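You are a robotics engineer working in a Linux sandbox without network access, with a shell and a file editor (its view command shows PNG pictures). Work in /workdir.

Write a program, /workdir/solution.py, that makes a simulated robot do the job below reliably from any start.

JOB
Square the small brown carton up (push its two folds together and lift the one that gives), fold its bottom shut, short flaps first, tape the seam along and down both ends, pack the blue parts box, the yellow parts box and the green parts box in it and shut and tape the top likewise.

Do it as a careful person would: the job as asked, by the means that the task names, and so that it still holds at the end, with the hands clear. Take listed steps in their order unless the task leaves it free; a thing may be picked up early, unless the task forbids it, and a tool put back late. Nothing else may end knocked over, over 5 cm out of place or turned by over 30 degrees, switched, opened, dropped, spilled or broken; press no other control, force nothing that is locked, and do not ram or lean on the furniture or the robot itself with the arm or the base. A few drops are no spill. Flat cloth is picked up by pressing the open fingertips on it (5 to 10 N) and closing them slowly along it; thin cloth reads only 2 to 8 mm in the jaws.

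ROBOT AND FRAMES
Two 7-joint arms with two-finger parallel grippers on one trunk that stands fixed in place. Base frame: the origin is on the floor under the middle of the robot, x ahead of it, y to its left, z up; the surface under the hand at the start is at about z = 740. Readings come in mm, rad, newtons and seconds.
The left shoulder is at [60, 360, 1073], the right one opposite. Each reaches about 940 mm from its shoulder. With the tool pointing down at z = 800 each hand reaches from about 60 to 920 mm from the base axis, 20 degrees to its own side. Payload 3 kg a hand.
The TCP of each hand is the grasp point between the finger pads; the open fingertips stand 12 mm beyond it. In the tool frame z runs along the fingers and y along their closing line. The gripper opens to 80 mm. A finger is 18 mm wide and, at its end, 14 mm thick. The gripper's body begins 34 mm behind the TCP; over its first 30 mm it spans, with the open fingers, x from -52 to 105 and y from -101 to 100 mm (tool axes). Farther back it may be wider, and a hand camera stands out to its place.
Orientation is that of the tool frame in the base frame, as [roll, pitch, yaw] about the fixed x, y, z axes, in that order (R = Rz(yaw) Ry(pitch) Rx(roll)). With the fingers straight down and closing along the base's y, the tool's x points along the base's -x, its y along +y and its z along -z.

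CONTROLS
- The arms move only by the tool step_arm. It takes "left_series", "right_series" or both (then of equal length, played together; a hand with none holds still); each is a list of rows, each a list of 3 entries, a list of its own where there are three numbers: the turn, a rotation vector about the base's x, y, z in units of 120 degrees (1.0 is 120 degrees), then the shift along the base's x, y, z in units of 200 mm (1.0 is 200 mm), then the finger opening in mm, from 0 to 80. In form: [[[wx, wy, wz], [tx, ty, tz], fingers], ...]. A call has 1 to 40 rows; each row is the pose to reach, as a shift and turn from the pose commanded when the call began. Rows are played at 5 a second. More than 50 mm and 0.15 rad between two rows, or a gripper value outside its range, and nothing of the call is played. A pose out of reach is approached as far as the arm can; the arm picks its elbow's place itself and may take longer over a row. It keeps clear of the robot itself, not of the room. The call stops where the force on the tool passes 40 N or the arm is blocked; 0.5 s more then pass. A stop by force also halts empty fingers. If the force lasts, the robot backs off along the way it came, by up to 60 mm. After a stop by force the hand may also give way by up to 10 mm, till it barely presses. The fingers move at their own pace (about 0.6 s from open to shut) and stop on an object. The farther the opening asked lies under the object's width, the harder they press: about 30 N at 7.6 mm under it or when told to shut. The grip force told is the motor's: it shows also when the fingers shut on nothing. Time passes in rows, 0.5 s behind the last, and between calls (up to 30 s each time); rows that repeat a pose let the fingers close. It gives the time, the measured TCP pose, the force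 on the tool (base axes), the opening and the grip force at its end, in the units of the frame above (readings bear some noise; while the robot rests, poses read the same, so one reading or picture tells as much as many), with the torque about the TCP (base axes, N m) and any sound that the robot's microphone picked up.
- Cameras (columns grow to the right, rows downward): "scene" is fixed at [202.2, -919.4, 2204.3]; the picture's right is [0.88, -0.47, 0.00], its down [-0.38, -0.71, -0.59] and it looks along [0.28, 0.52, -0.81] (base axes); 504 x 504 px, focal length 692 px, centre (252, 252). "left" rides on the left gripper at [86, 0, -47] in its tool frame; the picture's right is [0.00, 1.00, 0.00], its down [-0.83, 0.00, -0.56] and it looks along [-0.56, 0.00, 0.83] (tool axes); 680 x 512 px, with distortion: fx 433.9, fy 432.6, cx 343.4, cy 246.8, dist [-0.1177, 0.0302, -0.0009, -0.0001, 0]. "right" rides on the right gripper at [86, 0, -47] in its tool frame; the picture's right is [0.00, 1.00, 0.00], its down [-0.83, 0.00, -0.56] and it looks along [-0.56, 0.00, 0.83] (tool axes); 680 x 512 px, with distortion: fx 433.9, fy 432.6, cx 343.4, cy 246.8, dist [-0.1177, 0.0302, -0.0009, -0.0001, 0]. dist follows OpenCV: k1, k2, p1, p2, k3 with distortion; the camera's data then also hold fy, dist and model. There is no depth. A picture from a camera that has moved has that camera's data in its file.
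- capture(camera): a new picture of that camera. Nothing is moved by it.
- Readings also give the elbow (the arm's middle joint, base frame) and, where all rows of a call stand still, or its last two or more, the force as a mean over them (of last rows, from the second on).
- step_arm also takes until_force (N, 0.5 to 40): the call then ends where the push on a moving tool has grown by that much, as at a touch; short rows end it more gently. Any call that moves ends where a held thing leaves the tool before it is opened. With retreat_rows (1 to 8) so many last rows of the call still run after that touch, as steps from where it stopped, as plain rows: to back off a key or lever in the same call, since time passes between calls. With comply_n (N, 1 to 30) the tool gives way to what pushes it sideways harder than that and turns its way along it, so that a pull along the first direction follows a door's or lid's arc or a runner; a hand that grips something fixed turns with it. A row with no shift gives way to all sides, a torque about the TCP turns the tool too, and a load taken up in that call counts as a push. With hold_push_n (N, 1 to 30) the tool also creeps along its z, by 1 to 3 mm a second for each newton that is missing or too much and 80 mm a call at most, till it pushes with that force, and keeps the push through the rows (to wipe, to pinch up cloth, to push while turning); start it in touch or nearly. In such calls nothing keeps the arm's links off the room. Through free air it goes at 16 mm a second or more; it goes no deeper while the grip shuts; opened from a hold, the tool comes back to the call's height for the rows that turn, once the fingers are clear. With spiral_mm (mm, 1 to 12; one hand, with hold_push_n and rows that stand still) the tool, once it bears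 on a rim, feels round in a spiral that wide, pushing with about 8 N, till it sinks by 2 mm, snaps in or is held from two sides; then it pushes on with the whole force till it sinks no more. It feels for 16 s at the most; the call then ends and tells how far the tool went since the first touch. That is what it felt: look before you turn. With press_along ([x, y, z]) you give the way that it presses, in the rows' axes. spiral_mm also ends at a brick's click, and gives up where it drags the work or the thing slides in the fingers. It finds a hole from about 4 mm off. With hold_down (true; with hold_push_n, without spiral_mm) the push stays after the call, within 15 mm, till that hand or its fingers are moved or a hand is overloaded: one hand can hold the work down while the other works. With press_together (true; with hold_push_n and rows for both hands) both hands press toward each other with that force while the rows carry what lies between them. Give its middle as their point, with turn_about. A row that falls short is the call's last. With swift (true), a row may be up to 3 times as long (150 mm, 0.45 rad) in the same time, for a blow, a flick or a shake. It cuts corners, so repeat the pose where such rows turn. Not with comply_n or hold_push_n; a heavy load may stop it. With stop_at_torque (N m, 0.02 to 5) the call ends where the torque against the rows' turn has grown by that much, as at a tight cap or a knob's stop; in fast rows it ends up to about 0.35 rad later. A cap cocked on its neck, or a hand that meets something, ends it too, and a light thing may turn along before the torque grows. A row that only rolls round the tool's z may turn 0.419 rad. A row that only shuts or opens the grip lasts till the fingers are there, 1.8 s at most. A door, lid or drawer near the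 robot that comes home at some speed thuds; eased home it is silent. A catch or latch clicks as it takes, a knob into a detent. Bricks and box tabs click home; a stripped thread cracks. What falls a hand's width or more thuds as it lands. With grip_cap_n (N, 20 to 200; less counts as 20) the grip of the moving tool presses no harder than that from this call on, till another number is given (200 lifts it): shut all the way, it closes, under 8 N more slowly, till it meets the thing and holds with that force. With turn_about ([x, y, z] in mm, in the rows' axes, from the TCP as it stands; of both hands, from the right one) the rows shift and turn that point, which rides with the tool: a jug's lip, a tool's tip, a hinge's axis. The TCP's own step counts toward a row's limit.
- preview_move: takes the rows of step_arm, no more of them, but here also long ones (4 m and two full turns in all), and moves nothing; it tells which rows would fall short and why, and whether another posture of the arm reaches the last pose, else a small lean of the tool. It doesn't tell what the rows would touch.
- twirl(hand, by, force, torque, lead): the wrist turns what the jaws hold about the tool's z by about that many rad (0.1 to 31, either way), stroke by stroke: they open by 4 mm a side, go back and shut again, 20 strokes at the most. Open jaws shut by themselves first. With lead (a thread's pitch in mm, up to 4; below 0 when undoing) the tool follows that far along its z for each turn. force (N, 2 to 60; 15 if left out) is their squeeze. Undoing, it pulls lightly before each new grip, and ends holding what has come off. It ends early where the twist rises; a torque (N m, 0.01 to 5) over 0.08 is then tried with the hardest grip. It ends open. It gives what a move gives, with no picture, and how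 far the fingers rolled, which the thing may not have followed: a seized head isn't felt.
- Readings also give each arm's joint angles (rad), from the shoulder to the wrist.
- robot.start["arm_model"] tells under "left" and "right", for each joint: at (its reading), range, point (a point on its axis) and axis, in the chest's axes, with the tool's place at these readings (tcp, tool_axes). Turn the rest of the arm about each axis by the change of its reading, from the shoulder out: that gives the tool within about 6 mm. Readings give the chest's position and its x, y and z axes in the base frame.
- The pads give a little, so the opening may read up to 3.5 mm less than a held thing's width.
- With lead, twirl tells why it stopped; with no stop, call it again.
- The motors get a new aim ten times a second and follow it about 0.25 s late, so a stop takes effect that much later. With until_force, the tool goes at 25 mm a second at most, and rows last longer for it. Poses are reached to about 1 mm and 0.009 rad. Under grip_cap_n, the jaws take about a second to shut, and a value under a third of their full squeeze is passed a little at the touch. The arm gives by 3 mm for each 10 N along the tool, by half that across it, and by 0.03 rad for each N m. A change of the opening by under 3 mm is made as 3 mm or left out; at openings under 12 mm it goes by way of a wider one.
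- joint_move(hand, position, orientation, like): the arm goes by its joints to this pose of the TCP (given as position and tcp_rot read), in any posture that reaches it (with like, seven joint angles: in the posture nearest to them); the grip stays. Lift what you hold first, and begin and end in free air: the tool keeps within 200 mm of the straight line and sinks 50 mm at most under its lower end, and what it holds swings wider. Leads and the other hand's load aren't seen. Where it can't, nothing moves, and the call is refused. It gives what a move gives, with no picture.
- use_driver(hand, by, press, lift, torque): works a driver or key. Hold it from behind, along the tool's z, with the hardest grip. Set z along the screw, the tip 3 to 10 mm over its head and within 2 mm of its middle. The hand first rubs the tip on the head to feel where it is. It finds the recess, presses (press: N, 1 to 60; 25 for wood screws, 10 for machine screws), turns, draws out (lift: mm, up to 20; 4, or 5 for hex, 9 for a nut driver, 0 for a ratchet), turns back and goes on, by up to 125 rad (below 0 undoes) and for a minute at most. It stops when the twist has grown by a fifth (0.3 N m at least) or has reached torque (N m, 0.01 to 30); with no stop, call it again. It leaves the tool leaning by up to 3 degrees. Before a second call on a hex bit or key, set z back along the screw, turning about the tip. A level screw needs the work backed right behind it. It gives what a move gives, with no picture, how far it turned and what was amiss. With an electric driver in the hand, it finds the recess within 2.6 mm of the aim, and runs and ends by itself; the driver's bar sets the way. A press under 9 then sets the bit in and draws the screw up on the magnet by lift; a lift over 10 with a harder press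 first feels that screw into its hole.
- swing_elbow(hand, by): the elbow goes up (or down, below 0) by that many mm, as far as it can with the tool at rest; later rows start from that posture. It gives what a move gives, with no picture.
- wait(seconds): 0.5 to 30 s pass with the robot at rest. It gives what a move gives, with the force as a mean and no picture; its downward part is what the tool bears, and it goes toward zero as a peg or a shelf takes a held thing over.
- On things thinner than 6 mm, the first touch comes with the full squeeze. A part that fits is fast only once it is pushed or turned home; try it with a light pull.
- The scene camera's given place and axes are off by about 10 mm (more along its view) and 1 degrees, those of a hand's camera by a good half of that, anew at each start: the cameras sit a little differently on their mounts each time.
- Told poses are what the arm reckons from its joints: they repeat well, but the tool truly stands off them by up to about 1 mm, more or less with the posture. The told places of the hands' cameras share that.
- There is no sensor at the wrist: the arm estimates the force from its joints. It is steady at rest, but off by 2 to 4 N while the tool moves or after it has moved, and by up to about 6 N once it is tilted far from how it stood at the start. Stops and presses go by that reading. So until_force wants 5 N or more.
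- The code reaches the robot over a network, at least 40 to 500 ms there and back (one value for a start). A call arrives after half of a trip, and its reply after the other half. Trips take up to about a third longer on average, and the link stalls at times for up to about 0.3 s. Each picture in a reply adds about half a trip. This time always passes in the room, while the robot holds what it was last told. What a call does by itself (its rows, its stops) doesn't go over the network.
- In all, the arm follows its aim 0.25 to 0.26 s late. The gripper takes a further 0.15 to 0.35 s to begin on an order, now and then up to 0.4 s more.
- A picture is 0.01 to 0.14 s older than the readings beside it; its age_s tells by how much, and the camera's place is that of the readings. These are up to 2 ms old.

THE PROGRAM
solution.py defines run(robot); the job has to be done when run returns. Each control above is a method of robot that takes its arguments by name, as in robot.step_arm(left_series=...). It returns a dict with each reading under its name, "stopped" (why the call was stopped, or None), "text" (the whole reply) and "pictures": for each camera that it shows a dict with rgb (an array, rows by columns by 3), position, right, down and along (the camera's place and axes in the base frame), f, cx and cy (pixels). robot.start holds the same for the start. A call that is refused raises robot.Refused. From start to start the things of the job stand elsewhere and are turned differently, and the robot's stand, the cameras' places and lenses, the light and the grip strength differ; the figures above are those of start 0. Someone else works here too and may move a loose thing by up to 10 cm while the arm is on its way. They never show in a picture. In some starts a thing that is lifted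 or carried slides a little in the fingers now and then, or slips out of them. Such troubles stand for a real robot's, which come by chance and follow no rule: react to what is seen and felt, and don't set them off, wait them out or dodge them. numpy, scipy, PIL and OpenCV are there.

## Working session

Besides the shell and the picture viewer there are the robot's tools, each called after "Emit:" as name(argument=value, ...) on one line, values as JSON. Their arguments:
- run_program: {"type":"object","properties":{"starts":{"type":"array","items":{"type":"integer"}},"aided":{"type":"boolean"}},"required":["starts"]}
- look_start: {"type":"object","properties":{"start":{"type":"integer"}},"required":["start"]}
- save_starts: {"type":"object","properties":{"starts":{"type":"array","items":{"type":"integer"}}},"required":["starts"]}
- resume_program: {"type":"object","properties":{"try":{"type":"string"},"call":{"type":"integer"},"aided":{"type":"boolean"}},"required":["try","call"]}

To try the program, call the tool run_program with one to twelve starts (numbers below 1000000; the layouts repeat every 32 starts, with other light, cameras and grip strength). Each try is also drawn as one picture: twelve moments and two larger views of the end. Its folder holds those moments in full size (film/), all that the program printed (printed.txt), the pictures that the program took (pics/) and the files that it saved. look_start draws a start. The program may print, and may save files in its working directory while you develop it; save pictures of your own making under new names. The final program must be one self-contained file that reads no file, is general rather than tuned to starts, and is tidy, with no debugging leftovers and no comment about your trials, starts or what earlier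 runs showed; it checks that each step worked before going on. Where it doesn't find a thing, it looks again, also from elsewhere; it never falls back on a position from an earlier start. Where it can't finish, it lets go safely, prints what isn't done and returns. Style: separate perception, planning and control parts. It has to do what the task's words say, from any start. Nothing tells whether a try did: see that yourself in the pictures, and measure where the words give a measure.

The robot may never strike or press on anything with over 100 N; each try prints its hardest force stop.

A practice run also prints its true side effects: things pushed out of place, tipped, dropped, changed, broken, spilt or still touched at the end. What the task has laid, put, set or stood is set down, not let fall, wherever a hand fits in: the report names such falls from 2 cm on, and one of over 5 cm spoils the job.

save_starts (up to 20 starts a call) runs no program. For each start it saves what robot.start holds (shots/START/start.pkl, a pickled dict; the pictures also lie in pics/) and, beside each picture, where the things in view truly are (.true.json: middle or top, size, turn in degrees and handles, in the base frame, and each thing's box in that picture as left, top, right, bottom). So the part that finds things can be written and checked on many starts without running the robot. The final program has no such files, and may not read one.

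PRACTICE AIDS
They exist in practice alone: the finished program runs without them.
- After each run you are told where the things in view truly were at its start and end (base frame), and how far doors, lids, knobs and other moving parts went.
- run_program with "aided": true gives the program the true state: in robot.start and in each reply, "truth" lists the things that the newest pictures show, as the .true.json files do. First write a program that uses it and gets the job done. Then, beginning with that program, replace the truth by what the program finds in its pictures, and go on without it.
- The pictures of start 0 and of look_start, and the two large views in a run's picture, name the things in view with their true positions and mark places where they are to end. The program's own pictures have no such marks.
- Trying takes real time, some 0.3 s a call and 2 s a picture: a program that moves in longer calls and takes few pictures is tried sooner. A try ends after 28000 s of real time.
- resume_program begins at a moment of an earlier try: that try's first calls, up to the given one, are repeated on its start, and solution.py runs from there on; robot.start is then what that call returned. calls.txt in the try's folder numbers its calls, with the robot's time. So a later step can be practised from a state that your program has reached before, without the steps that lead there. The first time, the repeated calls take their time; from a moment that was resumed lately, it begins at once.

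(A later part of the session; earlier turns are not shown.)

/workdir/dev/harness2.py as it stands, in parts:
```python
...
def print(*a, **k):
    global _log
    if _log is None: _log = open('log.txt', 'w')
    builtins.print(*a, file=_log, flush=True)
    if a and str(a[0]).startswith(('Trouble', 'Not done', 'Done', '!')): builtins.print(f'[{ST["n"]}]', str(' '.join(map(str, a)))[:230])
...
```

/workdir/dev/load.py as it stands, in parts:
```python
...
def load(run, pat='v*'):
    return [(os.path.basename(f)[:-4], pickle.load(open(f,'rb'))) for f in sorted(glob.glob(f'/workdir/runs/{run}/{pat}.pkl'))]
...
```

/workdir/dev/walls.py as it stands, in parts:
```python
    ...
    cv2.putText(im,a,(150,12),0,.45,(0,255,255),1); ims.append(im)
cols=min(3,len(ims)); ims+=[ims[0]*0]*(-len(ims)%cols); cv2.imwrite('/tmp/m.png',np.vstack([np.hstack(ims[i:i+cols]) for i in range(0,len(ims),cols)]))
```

Emit:
run_program(starts=[180,182,185,187,188,189,169,173])

```text
start 180: the program ran to its end; ended at 888 s after 389 calls; force stops 0; side effects: none; picture: runs/075_start180/film.png
truly, at the start (base frame, mm): small brown carton middle [730.0, -200.0, 742.0], turned -90.0 degrees; blue parts box middle [632.0, 185.0, 760.0], turned 56.0 degrees; small brown carton inside top [685.0, -200.0, 828.0], turned -90.0 degrees; yellow parts box middle [735.0, 21.0, 760.0], turned -76.0 degrees; green parts box middle [856.0, 92.0, 760.0], turned -137.0 degrees; red button middle [640.0, 280.0, 746.0], turned -90.0 degrees; cream shaft socket middle [633.0, 358.0, 750.0], turned -80.0 degrees; blue upper shell middle [760.0, 260.0, 750.0], turned 5.0 degrees; small brown carton back bottom flap middle [636.0, -370.0, 752.0], turned to 0.0 degrees (shut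 90.0, open 0.0); white catch middle [699.0, 365.0, 745.0], turned -105.0 degrees; small brown carton right bottom flap middle [640.0, -405.0, 745.0], turned to -0.0 degrees (shut 90.0, open 0.0); small brown carton front bottom flap middle [636.0, -200.0, 742.0], turned to 0.0 degrees (shut 90.0, open 0.0); yellow lock block middle [620.0, 455.0, 748.0], turned -70.0 degrees; small brown carton left bottom flap middle [640.0, -165.0, 749.0], turned to 0.0 degrees (shut 90.0, open 0.0); steel spring middle [695.0, 445.0, 744.0], turned -90.0 degrees; small brown carton back wall middle [730.0, -370.0, 752.0], turned to 178.0 degrees (shut 90.0, open 0.0)
truly, at the end (base frame, mm): small brown carton middle [655.0, -300.0, 792.0], turned 170.0 degrees; cream shaft socket middle [633.0, 358.0, 750.0], turned -80.0 degrees; yellow lock block middle [620.0, 455.0, 748.0], turned -70.0 degrees; red button middle [640.0, 280.0, 746.0], turned -90.0 degrees; white catch middle [699.0, 365.0, 745.0], turned -105.0 degrees; small brown carton front top flap middle [662.0, -257.0, 843.0], turned to 90.2 degrees (shut 90.0, open 0.0); red tape gun middle [742.0, -571.0, 769.0], turned 24.0 degrees; blue upper shell middle [760.0, 260.0, 750.0], turned 5.0 degrees
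truly, parts that move: small brown carton back bottom flap turns from 90 (shut) to 0 (open) degrees: 0 at the start, -3 to 90.3 on the way, 90 at the end; small brown carton right bottom flap turns from 90 (shut) to 0 (open) degrees: -0 at the start, -0.7 to 119.6 on the way, 89.7 at the end; small brown carton front bottom flap turns from 90 (shut) to 0 (open) degrees: 0 at the start, -4.1 to 90.3 on the way, 90 at the end; small brown carton left bottom flap turns from 90 (shut) to 0 (open) degrees: 0 at the start, 0 to 117.9 on the way, 89.7 at the end; small brown carton back wall turns from 90 (shut) to 0 (open) degrees: 178 at the start, 89.8 to 178 on the way, 90.7 at the end; small brown carton left wall turns from 90 (shut) to 0 (open) degrees: 2 at the start, 2 to 90.2 on the way, 89.3 at the end; small brown carton left top flap turns from 90 (shut) to 0 (open) degrees: 0 at the start, -0.6 to 118.6 on the way, 90 at the end; small brown carton right wall turns from 90 (shut) to 0 (open) degrees: 2 at the start, 2 to 90.2 on the way, 89.3 at the end
Done.

start 182: the program ran to its end; ended at 945 s after 411 calls; force stops 0; side effects: none; picture: runs/075_start182/film.png
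truly, at the start (base frame, mm): small brown carton middle [730.0, -200.0, 742.0], turned -90.0 degrees; blue parts box middle [609.0, -40.0, 760.0], turned -4.0 degrees; small brown carton inside top [685.0, -200.0, 828.0], turned -90.0 degrees; yellow parts box middle [624.0, 105.0, 760.0], turned -9.0 degrees; green parts box middle [851.0, -5.0, 760.0], turned -89.0 degrees; red button middle [640.0, 280.0, 746.0], turned -90.0 degrees; small brown carton back bottom flap middle [636.0, -370.0, 752.0], turned to 0.0 degrees (shut 90.0, open 0.0); small brown carton right bottom flap middle [640.0, -405.0, 745.0], turned to -0.0 degrees (shut 90.0, open 0.0); small brown carton front bottom flap middle [636.0, -200.0, 742.0], turned to 0.0 degrees (shut 90.0, open 0.0); cream shaft socket middle [633.0, 359.0, 750.0], turned -80.0 degrees; small brown carton left bottom flap middle [640.0, -165.0, 749.0], turned to 0.0 degrees (shut 90.0, open 0.0); blue upper shell middle [760.0, 260.0, 750.0], turned 5.0 degrees; small brown carton back wall middle [730.0, -370.0, 752.0], turned to 178.0 degrees (shut 90.0, open 0.0); white catch middle [699.0, 365.0, 745.0], turned -105.0 degrees; small brown carton right wall middle [730.0, -405.0, 745.0], turned to 2.0 degrees (shut 90.0, open 0.0)
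truly, at the end (base frame, mm): small brown carton middle [656.0, -297.0, 792.0], turned 169.0 degrees; cream shaft socket middle [633.0, 359.0, 750.0], turned -80.0 degrees; yellow lock block middle [620.0, 455.0, 748.0], turned -70.0 degrees; red button middle [640.0, 280.0, 746.0], turned -90.0 degrees; white catch middle [699.0, 365.0, 745.0], turned -105.0 degrees; small brown carton front top flap middle [664.0, -254.0, 843.0], turned to 90.2 degrees (shut 90.0, open 0.0); blue upper shell middle [760.0, 260.0, 750.0], turned 5.0 degrees
truly, parts that move: small brown carton back bottom flap turns from 90 (shut) to 0 (open) degrees: 0 at the start, -3 to 90.3 on the way, 90 at the end; small brown carton right bottom flap turns from 90 (shut) to 0 (open) degrees: -0 at the start, -0.5 to 119.2 on the way, 89.7 at the end; small brown carton front bottom flap turns from 90 (shut) to 0 (open) degrees: 0 at the start, -4.4 to 90.3 on the way, 90 at the end; small brown carton left bottom flap turns from 90 (shut) to 0 (open) degrees: 0 at the start, 0 to 116.3 on the way, 89.7 at the end; small brown carton back wall turns from 90 (shut) to 0 (open) degrees: 178 at the start, 89.2 to 178 on the way, 90.7 at the end; small brown carton right wall turns from 90 (shut) to 0 (open) degrees: 2 at the start, 2 to 90.8 on the way, 89.3 at the end; small brown carton left wall turns from 90 (shut) to 0 (open) degrees: 2 at the start, 2 to 90.8 on the way, 89.3 at the end; small brown carton back top flap turns from 90 (shut) to 0 (open) degrees: 0 at the start, -0.3 to 90.3 on the way, 90.3 at the end
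Trouble in pack: the held thing has slipped out.
Done.

start 185: the program ran to its end; ended at 953 s after 411 calls; force stops 0; side effects: none; picture: runs/075_start185/film.png
truly, at the start (base frame, mm): small brown carton middle [725.0, -290.0, 742.0], turned -89.0 degrees; blue parts box middle [604.0, 8.0, 760.0], turned 96.0 degrees; small brown carton inside top [680.0, -291.0, 828.0], turned -89.0 degrees; yellow parts box middle [695.0, 5.0, 760.0], turned -69.0 degrees; green parts box middle [788.0, 97.0, 760.0], turned 93.0 degrees; red button middle [640.0, 230.0, 746.0], turned -90.0 degrees; blue upper shell middle [760.0, 210.0, 750.0], turned 5.0 degrees; cream shaft socket middle [633.0, 308.0, 750.0], turned -80.0 degrees; white catch middle [699.0, 315.0, 745.0], turned -105.0 degrees; small brown carton back bottom flap middle [635.0, -462.0, 752.0], turned to 0.0 degrees (shut 90.0, open 0.0); small brown carton right bottom flap middle [639.0, -497.0, 745.0], turned to -0.0 degrees (shut 90.0, open 0.0); small brown carton front bottom flap middle [631.0, -292.0, 742.0], turned to 0.0 degrees (shut 90.0, open 0.0); small brown carton left bottom flap middle [634.0, -257.0, 749.0], turned to 0.0 degrees (shut 90.0, open 0.0); steel spring middle [695.0, 395.0, 744.0], turned -90.0 degrees; yellow lock block middle [620.0, 405.0, 748.0], turned -70.0 degrees; small brown carton back wall middle [728.0, -460.0, 752.0], turned to 178.0 degrees (shut 90.0, open 0.0)
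truly, at the end (base frame, mm): small brown carton middle [663.0, -306.0, 792.0], turned 174.0 degrees; yellow lock block middle [620.0, 405.0, 748.0], turned -70.0 degrees; cream shaft socket middle [633.0, 308.0, 750.0], turned -80.0 degrees; red button middle [640.0, 230.0, 746.0], turned -90.0 degrees; white catch middle [699.0, 315.0, 745.0], turned -105.0 degrees; small brown carton front top flap middle [668.0, -263.0, 843.0], turned to 90.2 degrees (shut 90.0, open 0.0); small brown carton right top flap middle [593.0, -211.0, 839.0], turned to 90.0 degrees (shut 90.0, open 0.0)
truly, parts that move: small brown carton back bottom flap turns from 90 (shut) to 0 (open) degrees: 0 at the start, -3 to 90.3 on the way, 90 at the end; small brown carton right bottom flap turns from 90 (shut) to 0 (open) degrees: -0 at the start, -0.3 to 117.7 on the way, 89.7 at the end; small brown carton front bottom flap turns from 90 (shut) to 0 (open) degrees: 0 at the start, -3.8 to 90.3 on the way, 90 at the end; small brown carton left bottom flap turns from 90 (shut) to 0 (open) degrees: 0 at the start, 0 to 116.4 on the way, 89.7 at the end; small brown carton back wall turns from 90 (shut) to 0 (open) degrees: 178 at the start, 90.6 to 178 on the way, 90.8 at the end; small brown carton left wall turns from 90 (shut) to 0 (open) degrees: 2 at the start, 2 to 89.4 on the way, 89.2 at the end; small brown carton right wall turns from 90 (shut) to 0 (open) degrees: 2 at the start, 2 to 89.5 on the way, 89.2 at the end; small brown carton left top flap turns from 90 (shut) to 0 (open) degrees: 0 at the start, -0.2 to 117.9 on the way, 90 at the end
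Trouble in pack: the blue parts box is not where it was.
Done.

start 187: the program ran to its end; ended at 2345 s after 794 calls; force stops 0; side effects: pc gun is still touched; picture: runs/075_start187/film.png
truly, at the start (base frame, mm): small brown carton middle [682.0, -214.0, 742.0], turned -98.0 degrees; blue parts box middle [642.0, 138.0, 760.0], turned -179.0 degrees; small brown carton inside top [638.0, -208.0, 828.0], turned -98.0 degrees; yellow parts box middle [756.0, 23.0, 760.0], turned 97.0 degrees; green parts box middle [809.0, 172.0, 760.0], turned 167.0 degrees; small brown carton back bottom flap middle [566.0, -370.0, 752.0], turned to 0.0 degrees (shut 90.0, open 0.0); small brown carton back wall middle [659.0, -383.0, 752.0], turned to 178.0 degrees (shut 90.0, open 0.0); small brown carton right bottom flap middle [565.0, -405.0, 745.0], turned to -0.0 degrees (shut 90.0, open 0.0); small brown carton front bottom flap middle [589.0, -202.0, 742.0], turned to 0.0 degrees (shut 90.0, open 0.0); small brown carton right wall middle [654.0, -418.0, 745.0], turned to 2.0 degrees (shut 90.0, open 0.0); small brown carton left bottom flap middle [598.0, -167.0, 749.0], turned to 0.0 degrees (shut 90.0, open 0.0); small brown carton left wall middle [687.0, -180.0, 749.0], turned to 2.0 degrees (shut 90.0, open 0.0); small brown carton back top flap middle [752.0, -396.0, 752.0], turned to 0.0 degrees (shut 90.0, open 0.0); red button middle [640.0, 280.0, 746.0], turned -90.0 degrees; small brown carton right top flap middle [744.0, -430.0, 745.0], turned to -0.0 degrees (shut 90.0, open 0.0); small brown carton front top flap middle [775.0, -227.0, 742.0], turned to 0.0 degrees (shut 90.0, open 0.0)
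truly, at the end (base frame, mm): small brown carton middle [644.0, -309.0, 876.0], turned -15.0 degrees; blue parts box middle [642.0, 138.0, 760.0], turned -179.0 degrees; small brown carton inside top [666.0, -226.0, 921.0], turned -15.0 degrees; yellow parts box middle [656.0, 30.0, 760.0], turned -180.0 degrees; green parts box middle [809.0, 172.0, 760.0], turned 167.0 degrees; red tape gun middle [483.0, -542.0, 1034.0], turned 1.0 degrees; cream shaft socket middle [633.0, 358.0, 750.0], turned -80.0 degrees; yellow lock block middle [620.0, 455.0, 748.0], turned -70.0 degrees; red button middle [640.0, 280.0, 746.0], turned -90.0 degrees; small brown carton front bottom flap middle [655.0, -268.0, 927.0], turned to 90.2 degrees (shut 90.0, open 0.0); white catch middle [699.0, 365.0, 745.0], turned -105.0 degrees; steel spring middle [695.0, 445.0, 744.0], turned -90.0 degrees; small brown carton left wall middle [551.0, -195.0, 876.0], turned to 87.7 degrees (shut 90.0, open 0.0); small brown carton front top flap middle [644.0, -309.0, 783.0], turned to 0.4 degrees (shut 90.0, open 0.0); blue upper shell middle [760.0, 260.0, 750.0], turned 5.0 degrees
truly, parts that move: small brown carton back bottom flap turns from 90 (shut) to 0 (open) degrees: 0 at the start, -2.9 to 90.3 on the way, 89.8 at the end; small brown carton back wall turns from 90 (shut) to 0 (open) degrees: 178 at the start, 90.5 to 178 on the way, 92.3 at the end; small brown carton right bottom flap turns from 90 (shut) to 0 (open) degrees: -0 at the start, -0.3 to 117.8 on the way, 89.9 at the end; small brown carton front bottom flap turns from 90 (shut) to 0 (open) degrees: 0 at the start, -4.1 to 90.3 on the way, 90.2 at the end; small brown carton right wall turns from 90 (shut)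 to 0 (open) degrees: 2 at the start, 2 to 89.5 on the way, 87.7 at the end; small brown carton left bottom flap turns from 90 (shut) to 0 (open) degrees: 0 at the start, 0 to 117.1 on the way, 89.9 at the end; small brown carton left wall turns from 90 (shut) to 0 (open) degrees: 2 at the start, 2 to 89.5 on the way, 87.7 at the end; small brown carton back top flap turns from 90 (shut) to 0 (open) degrees: 0 at the start, -0.3 to 1.8 on the way, 1.1 at the end
Trouble in tape_seam: a move was halted (right hand out of reach, approached as far as the arm can: row 5 (row 5: the arm is stretched; short by 11.0 mm and 0.122 rad)).
Trouble in letting go: a move was halted (right hand out of reach, approached as far as the arm can: row 9 (row 9: the arm is stretched; short by 6.0 mm and 0.017 rad)).
Trouble in letting go: a move was halted (right hand out of reach, approached as far as the arm can: row 1 (row 1: the arm is stretched; short by 11.0 mm and 0.0 rad)).
Trouble in look_round: not found: carton, tape gun.
Trouble in look_round: not found: carton, tape gun.
Trouble in look_round: not found: carton, tape gun.
Trouble in look_round: not found: carton, tape gun.
Trouble in look_round: not found: carton, tape gun.
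Trouble in look_round: not found: carton, tape gun.
Trouble in look_round: not found: carton, tape gun.
Trouble in look_round: not found: carton, tape gun.
Trouble in look_round: not found: carton, tape gun.
Trouble in look_round: not found: tape gun.
Trouble in look_round: not found: tape gun.
Not done: shutting and taping its bottom; packing the blue parts box; packing the yellow parts box; packing the green parts box; shutting and taping its top.

start 188: the program ran to its end; ended at 904 s after 390 calls; force stops 0; side effects: none; picture: runs/075_start188/film.png
truly, at the start (base frame, mm): small brown carton middle [670.0, -288.0, 742.0], turned -86.0 degrees; blue parts box middle [613.0, -64.0, 760.0], turned 74.0 degrees; small brown carton inside top [626.0, -291.0, 828.0], turned -86.0 degrees; yellow parts box middle [764.0, 8.0, 760.0], turned -84.0 degrees; green parts box middle [865.0, 33.0, 760.0], turned 97.0 degrees; small brown carton back bottom flap middle [587.0, -463.0, 752.0], turned to 0.0 degrees (shut 90.0, open 0.0); small brown carton front bottom flap middle [576.0, -294.0, 742.0], turned to 0.0 degrees (shut 90.0, open 0.0); small brown carton back wall middle [681.0, -458.0, 752.0], turned to 178.0 degrees (shut 90.0, open 0.0); small brown carton left bottom flap middle [578.0, -259.0, 749.0], turned to 0.0 degrees (shut 90.0, open 0.0); red button middle [640.0, 230.0, 746.0], turned -90.0 degrees; blue upper shell middle [760.0, 210.0, 750.0], turned 5.0 degrees; small brown carton left wall middle [668.0, -253.0, 749.0], turned to 2.0 degrees (shut 90.0, open 0.0); cream shaft socket middle [633.0, 308.0, 750.0], turned -80.0 degrees; white catch middle [699.0, 315.0, 745.0], turned -105.0 degrees; small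 brown carton back top flap middle [774.0, -452.0, 752.0], turned to 0.0 degrees (shut 90.0, open 0.0); small brown carton front top flap middle [764.0, -282.0, 742.0], turned to 0.0 degrees (shut 90.0, open 0.0)
truly, at the end (base frame, mm): small brown carton middle [656.0, -299.0, 792.0], turned 170.0 degrees; small brown carton front top flap middle [664.0, -257.0, 843.0], turned to 90.2 degrees (shut 90.0, open 0.0)
truly, parts that move: small brown carton back bottom flap turns from 90 (shut) to 0 (open) degrees: 0 at the start, -3 to 90.3 on the way, 90 at the end; small brown carton front bottom flap turns from 90 (shut) to 0 (open) degrees: 0 at the start, -3.8 to 90.3 on the way, 90 at the end; small brown carton back wall turns from 90 (shut) to 0 (open) degrees: 178 at the start, 89.9 to 178 on the way, 90.7 at the end; small brown carton left bottom flap turns from 90 (shut) to 0 (open) degrees: 0 at the start, 0 to 116.2 on the way, 89.7 at the end; small brown carton left wall turns from 90 (shut) to 0 (open) degrees: 2 at the start, 2 to 90.1 on the way, 89.3 at the end; small brown carton back top flap turns from 90 (shut) to 0 (open) degrees: 0 at the start, -0.4 to 90.3 on the way, 90.3 at the end; small brown carton front top flap turns from 90 (shut) to 0 (open) degrees: 0 at the start, -6.2 to 90.3 on the way, 90.2 at the end; small brown carton left top flap turns from 90 (shut) to 0 (open) degrees: 0 at the start, -0.8 to 118 on the way, 90 at the end
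Done.

start 189: the program ran to its end; ended at 2564 s after 957 calls; force stops 1, the hardest at 40 N; side effects: none; picture: runs/075_start189/film.png
truly, at the start (base frame, mm): small brown carton middle [730.0, -150.0, 742.0], turned -90.0 degrees; blue parts box middle [608.0, 138.0, 760.0], turned -161.0 degrees; small brown carton inside top [685.0, -150.0, 828.0], turned -90.0 degrees; yellow parts box middle [747.0, 131.0, 760.0], turned -110.0 degrees; green parts box middle [893.0, 164.0, 760.0], turned -91.0 degrees; small brown carton front bottom flap middle [636.0, -150.0, 742.0], turned to 0.0 degrees (shut 90.0, open 0.0); small brown carton left bottom flap middle [640.0, -115.0, 749.0], turned to 0.0 degrees (shut 90.0, open 0.0); small brown carton back bottom flap middle [636.0, -320.0, 752.0], turned to 0.0 degrees (shut 90.0, open 0.0); small brown carton right bottom flap middle [640.0, -355.0, 745.0], turned to -0.0 degrees (shut 90.0, open 0.0); red button middle [640.0, 330.0, 746.0], turned -90.0 degrees; cream shaft socket middle [633.0, 409.0, 750.0], turned -80.0 degrees; small brown carton left wall middle [730.0, -115.0, 749.0], turned to 2.0 degrees (shut 90.0, open 0.0); small brown carton back wall middle [730.0, -320.0, 752.0], turned to 178.0 degrees (shut 90.0, open 0.0); white catch middle [699.0, 415.0, 745.0], turned -105.0 degrees; blue upper shell middle [760.0, 310.0, 750.0], turned 5.0 degrees; yellow lock block middle [620.0, 505.0, 748.0], turned -70.0 degrees
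truly, at the end (base frame, mm): small brown carton middle [651.0, -300.0, 792.0], turned 170.0 degrees; cream shaft socket middle [633.0, 409.0, 750.0], turned -80.0 degrees; red button middle [640.0, 330.0, 746.0], turned -90.0 degrees; yellow lock block middle [620.0, 505.0, 748.0], turned -70.0 degrees; red tape gun middle [645.0, -495.0, 767.0], turned 45.0 degrees; white catch middle [699.0, 415.0, 745.0], turned -105.0 degrees; blue upper shell middle [760.0, 310.0, 750.0], turned 5.0 degrees; small brown carton front top flap middle [659.0, -257.0, 843.0], turned to 90.2 degrees (shut 90.0, open 0.0)
truly, parts that move: small brown carton front bottom flap turns from 90 (shut) to 0 (open) degrees: 0 at the start, -3.7 to 90.3 on the way, 90 at the end; small brown carton left bottom flap turns from 90 (shut) to 0 (open) degrees: 0 at the start, 0 to 117.7 on the way, 89.7 at the end; small brown carton back bottom flap turns from 90 (shut) to 0 (open) degrees: 0 at the start, -2.9 to 90.3 on the way, 90 at the end; small brown carton right bottom flap turns from 90 (shut) to 0 (open) degrees: -0 at the start, -0 to 118.9 on the way, 89.7 at the end; small brown carton left wall turns from 90 (shut) to 0 (open) degrees: 2 at the start, 2 to 89.8 on the way, 89.2 at the end; small brown carton back wall turns from 90 (shut) to 0 (open) degrees: 178 at the start, 90.2 to 178 on the way, 90.8 at the end; small brown carton left top flap turns from 90 (shut) to 0 (open) degrees: 0 at the start, -1 to 117.7 on the way, 90 at the end; small brown carton front top flap turns from 90 (shut) to 0 (open) degrees: 0 at the start, -5.5 to 90.3 on the way, 90.2 at the end
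Trouble in tape_seam: the held thing has slipped out.
Trouble in tape_seam: a move was halted (stopped in row 8 (right hand): the force on the tool passed its limit at 40 N (the readings are from after the stop); the commanded pose is now the measured one).
Trouble in letting go: a move was halted (right hand out of reach, approached as far as the arm can: row 2 (row 2: the arm is stretched; short by 6.0 mm and 0.0 rad)).
Trouble in letting go: a move was halted (right hand out of reach, approached as far as the arm can: row 2 (row 2: the arm is stretched; short by 38.0 mm and 0.0 rad)).
Trouble in look_round: not found: carton, tape gun.
Trouble in look_round: not found: carton, tape gun.
Trouble in look_round: not found: tape gun.
Trouble in look_round: not found: tape gun.
Trouble in look_round: not found: tape gun.
Trouble in look_round: not found: carton, tape gun.
Trouble in look_round: not found: carton, tape gun.
Trouble in look_round: not found: carton, tape gun.
Trouble in look_round: not found: carton, tape gun.
Trouble in look_round: the held thing has slipped out.
Not done: shutting and taping its top.

start 169: the program ran to its end; ended at 937 s after 425 calls; force stops 0; side effects: none; picture: runs/075_start169/film.png
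truly, at the start (base frame, mm): small brown carton middle [676.0, -310.0, 742.0], turned -79.0 degrees; blue parts box middle [655.0, -23.0, 760.0], turned 90.0 degrees; small brown carton inside top [633.0, -319.0, 828.0], turned -79.0 degrees; yellow parts box middle [851.0, -108.0, 760.0], turned -15.0 degrees; green parts box middle [750.0, 11.0, 760.0], turned -120.0 degrees; red button middle [640.0, 180.0, 746.0], turned -90.0 degrees; small brown carton front bottom flap middle [584.0, -329.0, 742.0], turned to 0.0 degrees (shut 90.0, open 0.0); small brown carton left bottom flap middle [581.0, -294.0, 749.0], turned to 0.0 degrees (shut 90.0, open 0.0); small brown carton back bottom flap middle [618.0, -495.0, 752.0], turned to 0.0 degrees (shut 90.0, open 0.0); cream shaft socket middle [633.0, 259.0, 750.0], turned -80.0 degrees; small brown carton left wall middle [670.0, -276.0, 749.0], turned to 2.0 degrees (shut 90.0, open 0.0); small brown carton back wall middle [710.0, -477.0, 752.0], turned to 178.0 degrees (shut 90.0, open 0.0); blue upper shell middle [760.0, 160.0, 750.0], turned 5.0 degrees; white catch middle [699.0, 265.0, 745.0], turned -105.0 degrees; yellow lock block middle [620.0, 355.0, 748.0], turned -70.0 degrees; small brown carton left top flap middle [758.0, -258.0, 749.0], turned to 0.0 degrees (shut 90.0, open 0.0)
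truly, at the end (base frame, mm): small brown carton middle [656.0, -300.0, 792.0], turned 170.0 degrees; small brown carton front top flap middle [664.0, -258.0, 843.0], turned to 90.2 degrees (shut 90.0, open 0.0)
truly, parts that move: small brown carton front bottom flap turns from 90 (shut) to 0 (open) degrees: 0 at the start, -6.3 to 90.3 on the way, 90 at the end; small brown carton left bottom flap turns from 90 (shut) to 0 (open) degrees: 0 at the start, 0 to 116.3 on the way, 89.7 at the end; small brown carton back bottom flap turns from 90 (shut) to 0 (open) degrees: 0 at the start, -2.9 to 90.3 on the way, 90 at the end; small brown carton left wall turns from 90 (shut) to 0 (open) degrees: 2 at the start, 2 to 90 on the way, 89.3 at the end; small brown carton back wall turns from 90 (shut) to 0 (open) degrees: 178 at the start, 90 to 178 on the way, 90.7 at the end; small brown carton left top flap turns from 90 (shut) to 0 (open) degrees: 0 at the start, 0 to 116.9 on the way, 90 at the end; small brown carton front top flap turns from 90 (shut) to 0 (open) degrees: 0 at the start, -6.2 to 90.3 on the way, 90.2 at the end; small brown carton back top flap turns from 90 (shut) to 0 (open) degrees: 0 at the start, -0.4 to 90.3 on the way, 90.3 at the end
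Trouble in pack: the held thing has slipped out.
Done.

start 173: the program ran to its end; ended at 1054 s after 414 calls; force stops 0; side effects: none; picture: runs/075_start173/film.png
truly, at the start (base frame, mm): small brown carton middle [672.0, -248.0, 742.0], turned -88.0 degrees; blue parts box middle [689.0, -22.0, 760.0], turned -152.0 degrees; small brown carton inside top [628.0, -250.0, 828.0], turned -88.0 degrees; yellow parts box middle [906.0, -98.0, 760.0], turned 19.0 degrees; green parts box middle [826.0, 21.0, 760.0], turned -26.0 degrees; small brown carton front bottom flap middle [579.0, -251.0, 742.0], turned to 0.0 degrees (shut 90.0, open 0.0); small brown carton left bottom flap middle [581.0, -216.0, 749.0], turned to 0.0 degrees (shut 90.0, open 0.0); small brown carton back bottom flap middle [584.0, -421.0, 752.0], turned to 0.0 degrees (shut 90.0, open 0.0); small brown carton right bottom flap middle [589.0, -456.0, 745.0], turned to -0.0 degrees (shut 90.0, open 0.0); small brown carton left wall middle [671.0, -213.0, 749.0], turned to 2.0 degrees (shut 90.0, open 0.0); red button middle [640.0, 180.0, 746.0], turned -90.0 degrees; small brown carton back wall middle [677.0, -418.0, 752.0], turned to 178.0 degrees (shut 90.0, open 0.0); cream shaft socket middle [633.0, 259.0, 750.0], turned -80.0 degrees; small brown carton right wall middle [678.0, -453.0, 745.0], turned to 2.0 degrees (shut 90.0, open 0.0); blue upper shell middle [760.0, 160.0, 750.0], turned 5.0 degrees; small brown carton left top flap middle [761.0, -210.0, 749.0], turned to 0.0 degrees (shut 90.0, open 0.0)
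truly, at the end (base frame, mm): small brown carton middle [657.0, -300.0, 792.0], turned 170.0 degrees; yellow lock block middle [620.0, 355.0, 748.0], turned -70.0 degrees; cream shaft socket middle [633.0, 259.0, 750.0], turned -80.0 degrees; white catch middle [699.0, 265.0, 745.0], turned -105.0 degrees; red button middle [640.0, 180.0, 746.0], turned -90.0 degrees; small brown carton front top flap middle [664.0, -257.0, 843.0], turned to 90.2 degrees (shut 90.0, open 0.0); blue lower shell middle [755.0, 470.0, 752.0], turned -10.0 degrees
truly, parts that move: small brown carton front bottom flap turns from 90 (shut) to 0 (open) degrees: 0 at the start, -4.2 to 90.3 on the way, 90 at the end; small brown carton left bottom flap turns from 90 (shut) to 0 (open) degrees: 0 at the start, 0 to 117 on the way, 89.7 at the end; small brown carton back bottom flap turns from 90 (shut) to 0 (open) degrees: 0 at the start, -2.9 to 90.3 on the way, 90 at the end; small brown carton right bottom flap turns from 90 (shut) to 0 (open) degrees: -0 at the start, -0 to 116.7 on the way, 89.7 at the end; small brown carton left wall turns from 90 (shut) to 0 (open) degrees: 2 at the start, 2 to 91.6 on the way, 89.2 at the end; small brown carton back wall turns from 90 (shut) to 0 (open) degrees: 178 at the start, 88.4 to 178 on the way, 90.8 at the end; small brown carton right wall turns from 90 (shut) to 0 (open) degrees: 2 at the start, 2 to 91.6 on the way, 89.2 at the end; small brown carton left top flap turns from 90 (shut) to 0 (open) degrees: 0 at the start, -0.9 to 117.8 on the way, 90 at the end
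Done.
```

```bash
cd /workdir; ls runs/075_start187/pics | head -5; ls runs/075_start187/pics | wc -l; sed -n 1,3p runs/075_start187/calls.txt | cut -c1-300; grep -n -i "reach\|stopp" runs/075_start187/calls.txt | head -5 | cut -c1-200;  sed -n 130,180p runs/075_start187/calls.txt | cut -c1-140
```

```text
000_left.json
000_left.png
000_right.json
000_right.png
000_scene.json
896
1 1.9 s step_arm
2 2.1 s capture
3 2.5 s capture
130 285.7 s step_arm
131 288.6 s step_arm
132 288.9 s capture
133 291.5 s step_arm
134 291.7 s capture
135 293.1 s step_arm
136 295.5 s step_arm
137 295.8 s capture
138 299.7 s step_arm
139 308.2 s step_arm
140 308.4 s capture
141 311.4 s step_arm
142 315.7 s step_arm
143 319.5 s step_arm
144 324.1 s step_arm
145 326.0 s step_arm
146 331.5 s step_arm
147 333.7 s step_arm
148 338.5 s step_arm
149 343.8 s step_arm
150 347.8 s step_arm
151 354.0 s step_arm
152 360.3 s step_arm
153 363.3 s step_arm
154 365.9 s step_arm
155 366.2 s capture
156 368.2 s step_arm
157 373.5 s step_arm
158 376.6 s step_arm
159 378.6 s step_arm
160 380.3 s step_arm
161 384.5 s step_arm
162 389.6 s joint_move
163 394.5 s step_arm
164 394.8 s capture
165 395.2 s capture
166 397.6 s step_arm
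167 397.8 s capture
168 398.2 s capture
169 401.3 s step_arm
170 401.6 s capture
171 402.0 s capture
172 406.5 s step_arm
173 406.8 s capture
174 407.2 s capture
175 410.1 s step_arm
176 410.3 s capture
177 410.7 s capture
178 413.2 s step_arm
179 413.5 s capture
180 413.9 s capture
```

```bash
cd /workdir; cat > dev/pics.py <<'E'
# usage: pics.py run cols scale names...   (montage of a try's own pictures)
import sys,glob,cv2,numpy as np
run,cols,sc=sys.argv[1],int(sys.argv[2]),float(sys.argv[3]); ims=[]
for n in sys.argv[4:]:
    r,n=n.split(':') if ':' in n else (run,n)
    for f in sorted(glob.glob(f'/workdir/runs/{r}*/pics/{int(n):03d}_*.png')):
        im=cv2.resize(cv2.imread(f),(int(680*sc),int(512*sc)),interpolation=cv2.INTER_AREA); cv2.putText(im,f.split('/')[-3][9:]+' '+f.split('/')[-1][:-4],(3,13),0,.45,(0,255,255),1); ims.append(im)
ims+=[ims[0]*0]*(-len(ims)%cols); cv2.imwrite('/tmp/m.png',np.vstack([np.hstack(ims[i:i+cols]) for i in range(0,len(ims),cols)])); print(len(ims),'ok')
E
ls runs/075_start187/pics | grep png | sed -n 36,62p | tr '\n' ' '; cat runs/075_start187/pics/$(ls runs/075_start187/pics | grep json | sed -n 50p) | tr -d ' \n' | cut -c1-500; grep -n "capture" runs/075_start187/calls.txt | sed -n 33,52p | cut -d: -f1 | tr '\n' ' '
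```

```text
110_right.png 113_left.png 120_left.png 121_right.png 127_right.png 138_left.png 139_right.png 143_right.png 151_left.png 152_right.png 157_left.png 158_right.png 162_right.png 164_right.png 167_right.png 171_right.png 189_right.png 199_left.png 200_right.png 202_left.png 203_right.png 205_left.png 206_right.png 209_left.png 210_right.png 212_left.png 213_right.png {"position":[687.9,-608.1,816.4],"right":[0.0912,0.9958,-0.0016],"down":[0.8245,-0.0746,0.5609],"along":[0.5584,-0.0525,-0.8279],"f":433.9,"cx":343.4,"cy":246.8,"fy":432.6,"dist":[-0.1177,0.0302,-0.0009,-0.0001,0],"model":"radial","age_s":0.09}
87 90 95 96 101 111 112 115 122 123 128 129 132 134 137 140 155 164 165 167 
```

```bash
cd /workdir; python3 dev/pics.py 075_start187 3 0.6 162 164 167 171 189 200; python3 - <<'E'
import json,numpy as np
for n in (162,164,167,171,189): 
    d=json.load(open(f'/workdir/runs/075_start187/pics/{n}_right.json')); print(n,d['position'],d['along'],d['right'])
E
grep -h "SAG" runs/07[0-4]*/log.txt | cut -c1-80 | awk '{printf "%s | ", $0; if (NR%2==0) print ""}' | sed 's/  */ /g'
```

```text
6 ok
162 [687.3, -605.7, 985.5] [0.556, -0.0571, -0.8292] [0.1019, 0.9948, -0.0001]
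164 [688.7, -607.1, 860.5] [0.5597, -0.0524, -0.8271] [0.0958, 0.9954, 0.0019]
167 [687.9, -608.1, 816.4] [0.5584, -0.0525, -0.8279] [0.0912, 0.9958, -0.0016]
171 [825.2, -316.7, 1127.6] [0.2504, 0.7841, -0.5678] [0.9634, -0.2593, 0.0668]
189 [683.3, -606.1, 887.3] [0.6325, -0.0662, -0.7717] [0.1051, 0.9944, 0.0009]
 [159] SAG [-0.2 -0.5] x-0.1 true -0.2 0.8 x0.5 | [174] SAG [-0.1 0.2] x-0.1 true -0.5 0.6 x0.2 | 
 [354] SAG [0.4 0.2] x-0.4 true -0.2 -0.5 x0.2 | [369] SAG [1.2 0.8] x-0.4 true 0.2 -0.8 x-1.5 | 
 [139] SAG [ 0.1 -0.2] x-0.0 true -0.7 -1.1 x1.2 | [155] SAG [0.2 0.3] x1.4 true 0.0 0.4 x0.7 | 
 [354] SAG [ 0.1 -0.4] x0.4 true -0.0 -0.1 x1.7 | [370] SAG [0.7 0.2] x1.9 true 0.5 0.5 x0.6 | 
 [159] SAG [-0.2 -0.3] x-0.5 true -0.2 0.1 x1.3 | [175] SAG [0.2 0.2] x1.5 true 0.8 0.7 x1.5 | 
 [355] SAG [ 0.1 -0. ] x-0.6 true 0.3 0.8 x0.9 | [371] SAG [0.7 0.7] x0.8 true 0.5 1.1 x0.3 | 
 [197] SAG [-0.6 -1. ] x-0.6 true -0.2 -0.3 x0.3 | [213] SAG [-0. 0.1] x0.9 true -0.2 -1.7 x-1.0 | 
 [403] SAG [-0.1 -0.6] x-0.2 true 0.1 0.1 x1.6 | [419] SAG [0.7 0.5] x1.9 true 0.6 -0.2 x-0.2 | 
 [149] SAG [-0.1 -0.3] x0.8 true 0.4 0.2 x3.4 | [165] SAG [2.3 0.5] x3.1 true 1.4 0.4 x-0.1 | 
 [482] SAG [-0.2 -0.5] x-0.2 true -0.3 1.0 x2.4 | [498] SAG [3.3 0.8] x2.2 true 1.7 0.3 x-2.0 | 
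 [144] SAG [0.3 0.1] x-0.1 true 0.1 1.3 x1.1 | [214] SAG [ 0.1 -0.3] x0.4 true -0.2 1.1 x2.1 | 
 [229] SAG [0.5 0.2] x0.4 true 0.2 0.4 x1.4 | [141] SAG [ 0.2 -0. ] x0.5 true -0.2 -0.8 x0.1 | 
 [156] SAG [0.1 0.2] x0.5 true 0.2 0.1 x0.2 | [333] SAG [-0.3 -0.7] x0.0 true 0.0 0.3 x1.3 | 
 [348] SAG [0.3 0. ] x0.0 true 0.3 0.5 x-0.8 | [172] SAG [-0.1 -0.5] x-0.4 true 0.2 -0.9 x2.1 | 
 [188] SAG [2.7 0.3] x2.4 true 2.6 -0.7 x2.2 | [409] SAG [-0.1 -0.2] x0.3 true 0.1 0.8 x2.7 | 
 [425] SAG [0.7 0.9] x3.1 true 0.5 0.2 x2.0 | [127] SAG [0.1 0.3] x-0.7 true 0.5 -1.0 x2.0 | 
 [143] SAG [0.4 0.6] x2.7 true 0.1 0.8 x3.0 | [332] SAG [4. 0.2] x0.1 true 3.1 -2.3 x3.4 | 
 [348] SAG [4.3 0.4] x3.5 true 3.6 -0.2 x3.8 | [160] SAG [-0. -0.1] x0.1 true 0.2 -0.7 x1.1 | 
 [175] SAG [0.8 0.6] x0.1 true 0.1 -1.4 x-1.4 | [386] SAG [ 0. -0.1] x-0.6 true 0.1 0.5 x-0.0 | 
 [401] SAG [1.1 0.3] x-0.6 true 1.4 2.2 x-1.7 | [140] SAG [0.5 0.4] x0.3 true 0.3 0.5 x1.7 | 
 [156] SAG [0.2 0.3] x1.4 true 0.6 2.0 x0.9 | [356] SAG [0.5 0.4] x-0.0 true -0.1 -0.9 x0.9 | 
 [371] SAG [ 0.1 -0.3] x-0.0 true 0.8 0.7 x-0.6 | [150] SAG [0.7 0.7] x-0.7 true 0.1 -0.7 x1.0 | 
 [166] SAG [0.2 0.5] x0.6 true -0.4 0.6 x-0.8 | [360] SAG [0.6 0.5] x0.0 true 0.1 -0.1 x0.1 | 
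 [375] SAG [1. 0.5] x0.0 true 0.5 0.2 x-0.7 | [161] SAG [-0. 0.1] x-0.1 true -0.3 -0.4 x1.5 | 
 [177] SAG [0.3 0.4] x1.1 true 0.2 -0.1 x1.2 | [367] SAG [-0.2 -0.2] x-0.1 true -0.4 0.2 x1.5 | 
 [383] SAG [0.4 0.3] x1.6 true 0.2 0.8 x1.8 | [127] SAG [0. 0.1] x0.5 true 0.0 0.1 x1.6 | 
 [143] SAG [0.4 0.6] x2.8 true 0.2 0.8 x2.1 | [346] SAG [0.1 0.2] x-0.4 true 0.1 0.1 x0.7 | 
 [362] SAG [0.6 0.4] x1.2 true 0.4 0.8 x-0.1 | [137] SAG [-0.5 -0.3] x-0.1 true 0.1 -0.7 x2.2 | 
 [153] SAG [0.4 0.6] x1.8 true 0.3 -0.5 x1.4 | [352] SAG [0. 0.3] x-0.3 true -0.4 -0.1 x0.8 | 
 [368] SAG [0.4 0.4] x1.0 true 0.2 0.4 x0.5 | [147] SAG [11.6 -2.2] x-0.3 true 11.7 -0.1 x-0.5 | 
 [416] SAG [ 0.4 -0.3] x-0.6 true 1.0 -1.5 x0.1 | [431] SAG [19.7 0.2] x-0.6 true 17.5 -0.3 x-4.0 | 
 [138] SAG [0. 0.3] x-1.0 true 0.4 0.6 x0.4 | [154] SAG [0.1 0.4] x0.3 true 0.2 0.5 x-0.9 | 
 [344] SAG [0.3 0.4] x-0.3 true -0.4 0.9 x-1.1 | [359] SAG [0.7 0.2] x-0.3 true 0.5 -0.5 x-3.0 | 
 [127] SAG [-0.1 -0.2] x0.4 true 0.4 1.3 x1.4 | [143] SAG [0.1 0.3] x1.5 true -0.0 1.0 x-0.4 | 
 [341] SAG [0.4 0.2] x-0.3 true 0.3 -0.9 x1.5 | [357] SAG [1.1 0.2] x1.1 true 0.5 -0.8 x-0.9 | 
```

View /tmp/m.png

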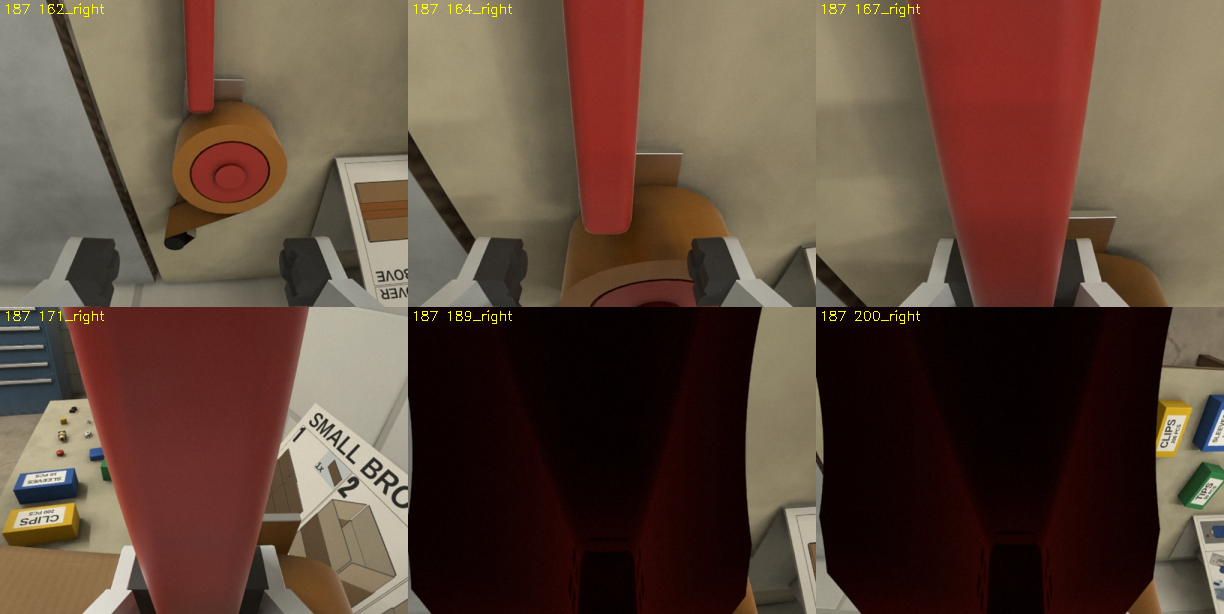

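```bash
cd /workdir; python3 - <<'E'
import json,glob,numpy as np
fs=sorted(glob.glob('/workdir/runs/075_start189/pics/*.json'),key=lambda f:int(f.split('/')[-1].split('_')[0]))
for f in fs:
    n=int(f.split('/')[-1].split('_')[0])
    if 395<n<510 and 'right' in f:
        d=json.load(open(f)); print(n,np.round(d['position']),np.round(d['along'],2),end=' | ')
E
```

```text
399 [ 646. -335. 1201.] [ 0.05  0.35 -0.93] | 402 [ 636. -327. 1201.] [ 0.08  0.35 -0.93] | 411 [ 636. -327. 1201.] [ 0.08  0.35 -0.93] | 417 [ 642. -335. 1202.] [ 0.06  0.34 -0.94] | 420 [ 629. -598.  984.] [ 0.56  0.04 -0.83] | 422 [ 629. -598.  859.] [ 0.56  0.05 -0.83] | 425 [ 629. -598.  816.] [ 0.56  0.05 -0.83] | 428 [ 825. -289. 1042.] [ 0.18  0.8  -0.57] | 444 [ 628. -600.  893.] [ 0.58  0.05 -0.82] | 449 [ 635. -599.  883.] [ 0.06  0.   -1.  ] | 458 [ 415. -260. 1207.] [ 0.56  0.   -0.83] | 461 [ 434. -534. 1206.] [ 0.56  0.1  -0.82] | 464 [ 544. -274. 1166.] [ 0.37 -0.43 -0.83] | 467 [ 628. -603. 1187.] [ 0.15  0.54 -0.83] | 470 [ 767. -484. 1175.] [-0.19  0.47 -0.86] | 473 [ 734. -300. 1217.] [-0.01 -0.   -1.  ] | 477 [ 384. -350. 1237.] [ 0.55  0.01 -0.83] | 480 [ 404. -624. 1236.] [ 0.56  0.09 -0.82] | 483 [ 514. -364. 1196.] [ 0.37 -0.43 -0.83] | 486 [ 597. -693. 1216.] [ 0.15  0.55 -0.82] | 489 [ 738. -575. 1204.] [-0.18  0.47 -0.86] | 492 [ 705. -390. 1247.] [-0.01 -0.   -1.  ] | 496 [ 404. -170. 1217.] [ 0.55 -0.   -0.83] | 499 [ 424. -444. 1217.] [ 0.56  0.1  -0.82] | 502 [ 533. -185. 1176.] [ 0.36 -0.43 -0.83] | 505 [ 617. -512. 1196.] [ 0.15  0.54 -0.83] | 508 [ 757. -395. 1184.] [-0.19  0.47 -0.86] | 
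```

```bash
cd /workdir; python3 dev/pics.py 075_start189 3 0.6 422 425 428 444 449 461 ; python3 - <<'E'
import json,glob,numpy as np
fs=sorted(glob.glob('/workdir/runs/075_start189/pics/*.json'),key=lambda f:int(f.split('/')[-1].split('_')[0]))
for f in fs:
    n=int(f.split('/')[-1].split('_')[0])
    if 140<n<400 and 'right' in f:
        d=json.load(open(f)); 
        if d['position'][1]<-480: print(n,np.round(d['position']),end=' | ')
E
awk '$1>=370 && $1<=425' runs/075_start189/calls.txt | awk '{printf "%s:%s:%s ", $1,$2,substr($4,1,4)}'
```

```text
6 ok
156 [ 630. -600.  985.] | 158 [ 630. -598.  861.] | 161 [ 630. -599.  815.] | 184 [ 627. -600.  896.] | 198 [ 434. -534. 1206.] | 204 [ 628. -602. 1187.] | 208 [ 767. -485. 1174.] | 230 [ 557. -698.  987.] | 232 [ 558. -697.  860.] | 238 [ 544. -607.  986.] | 370:832.0:step 371:834.4:step 372:834.6:capt 373:836.5:step 374:836.6:capt 375:838.1:step 376:840.5:step 377:840.7:capt 378:844.2:step 379:851.9:step 380:852.1:capt 381:854.9:step 382:859.2:step 383:862.9:step 384:867.3:step 385:869.2:step 386:874.3:step 387:876.4:step 388:881.0:step 389:886.3:step 390:890.2:step 391:896.3:step 392:902.6:step 393:905.4:step 394:907.7:step 395:907.9:capt 396:910.2:step 397:915.3:step 398:917.8:step 399:918.0:capt 400:919.2:step 401:921.0:step 402:923.1:step 403:924.8:step 404:928.8:step 405:934.0:join 406:937.9:step 407:938.0:capt 408:938.3:capt 409:941.3:step 410:941.4:capt 411:941.7:capt 412:944.7:step 413:944.9:capt 414:945.1:capt 415:949.5:step 416:949.7:capt 417:950.0:capt 418:952.8:step 419:952.9:capt 420:953.2:capt 421:956.4:step 422:956.6:capt 423:956.9:capt 424:992.9:step 425:993.1:capt 
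```

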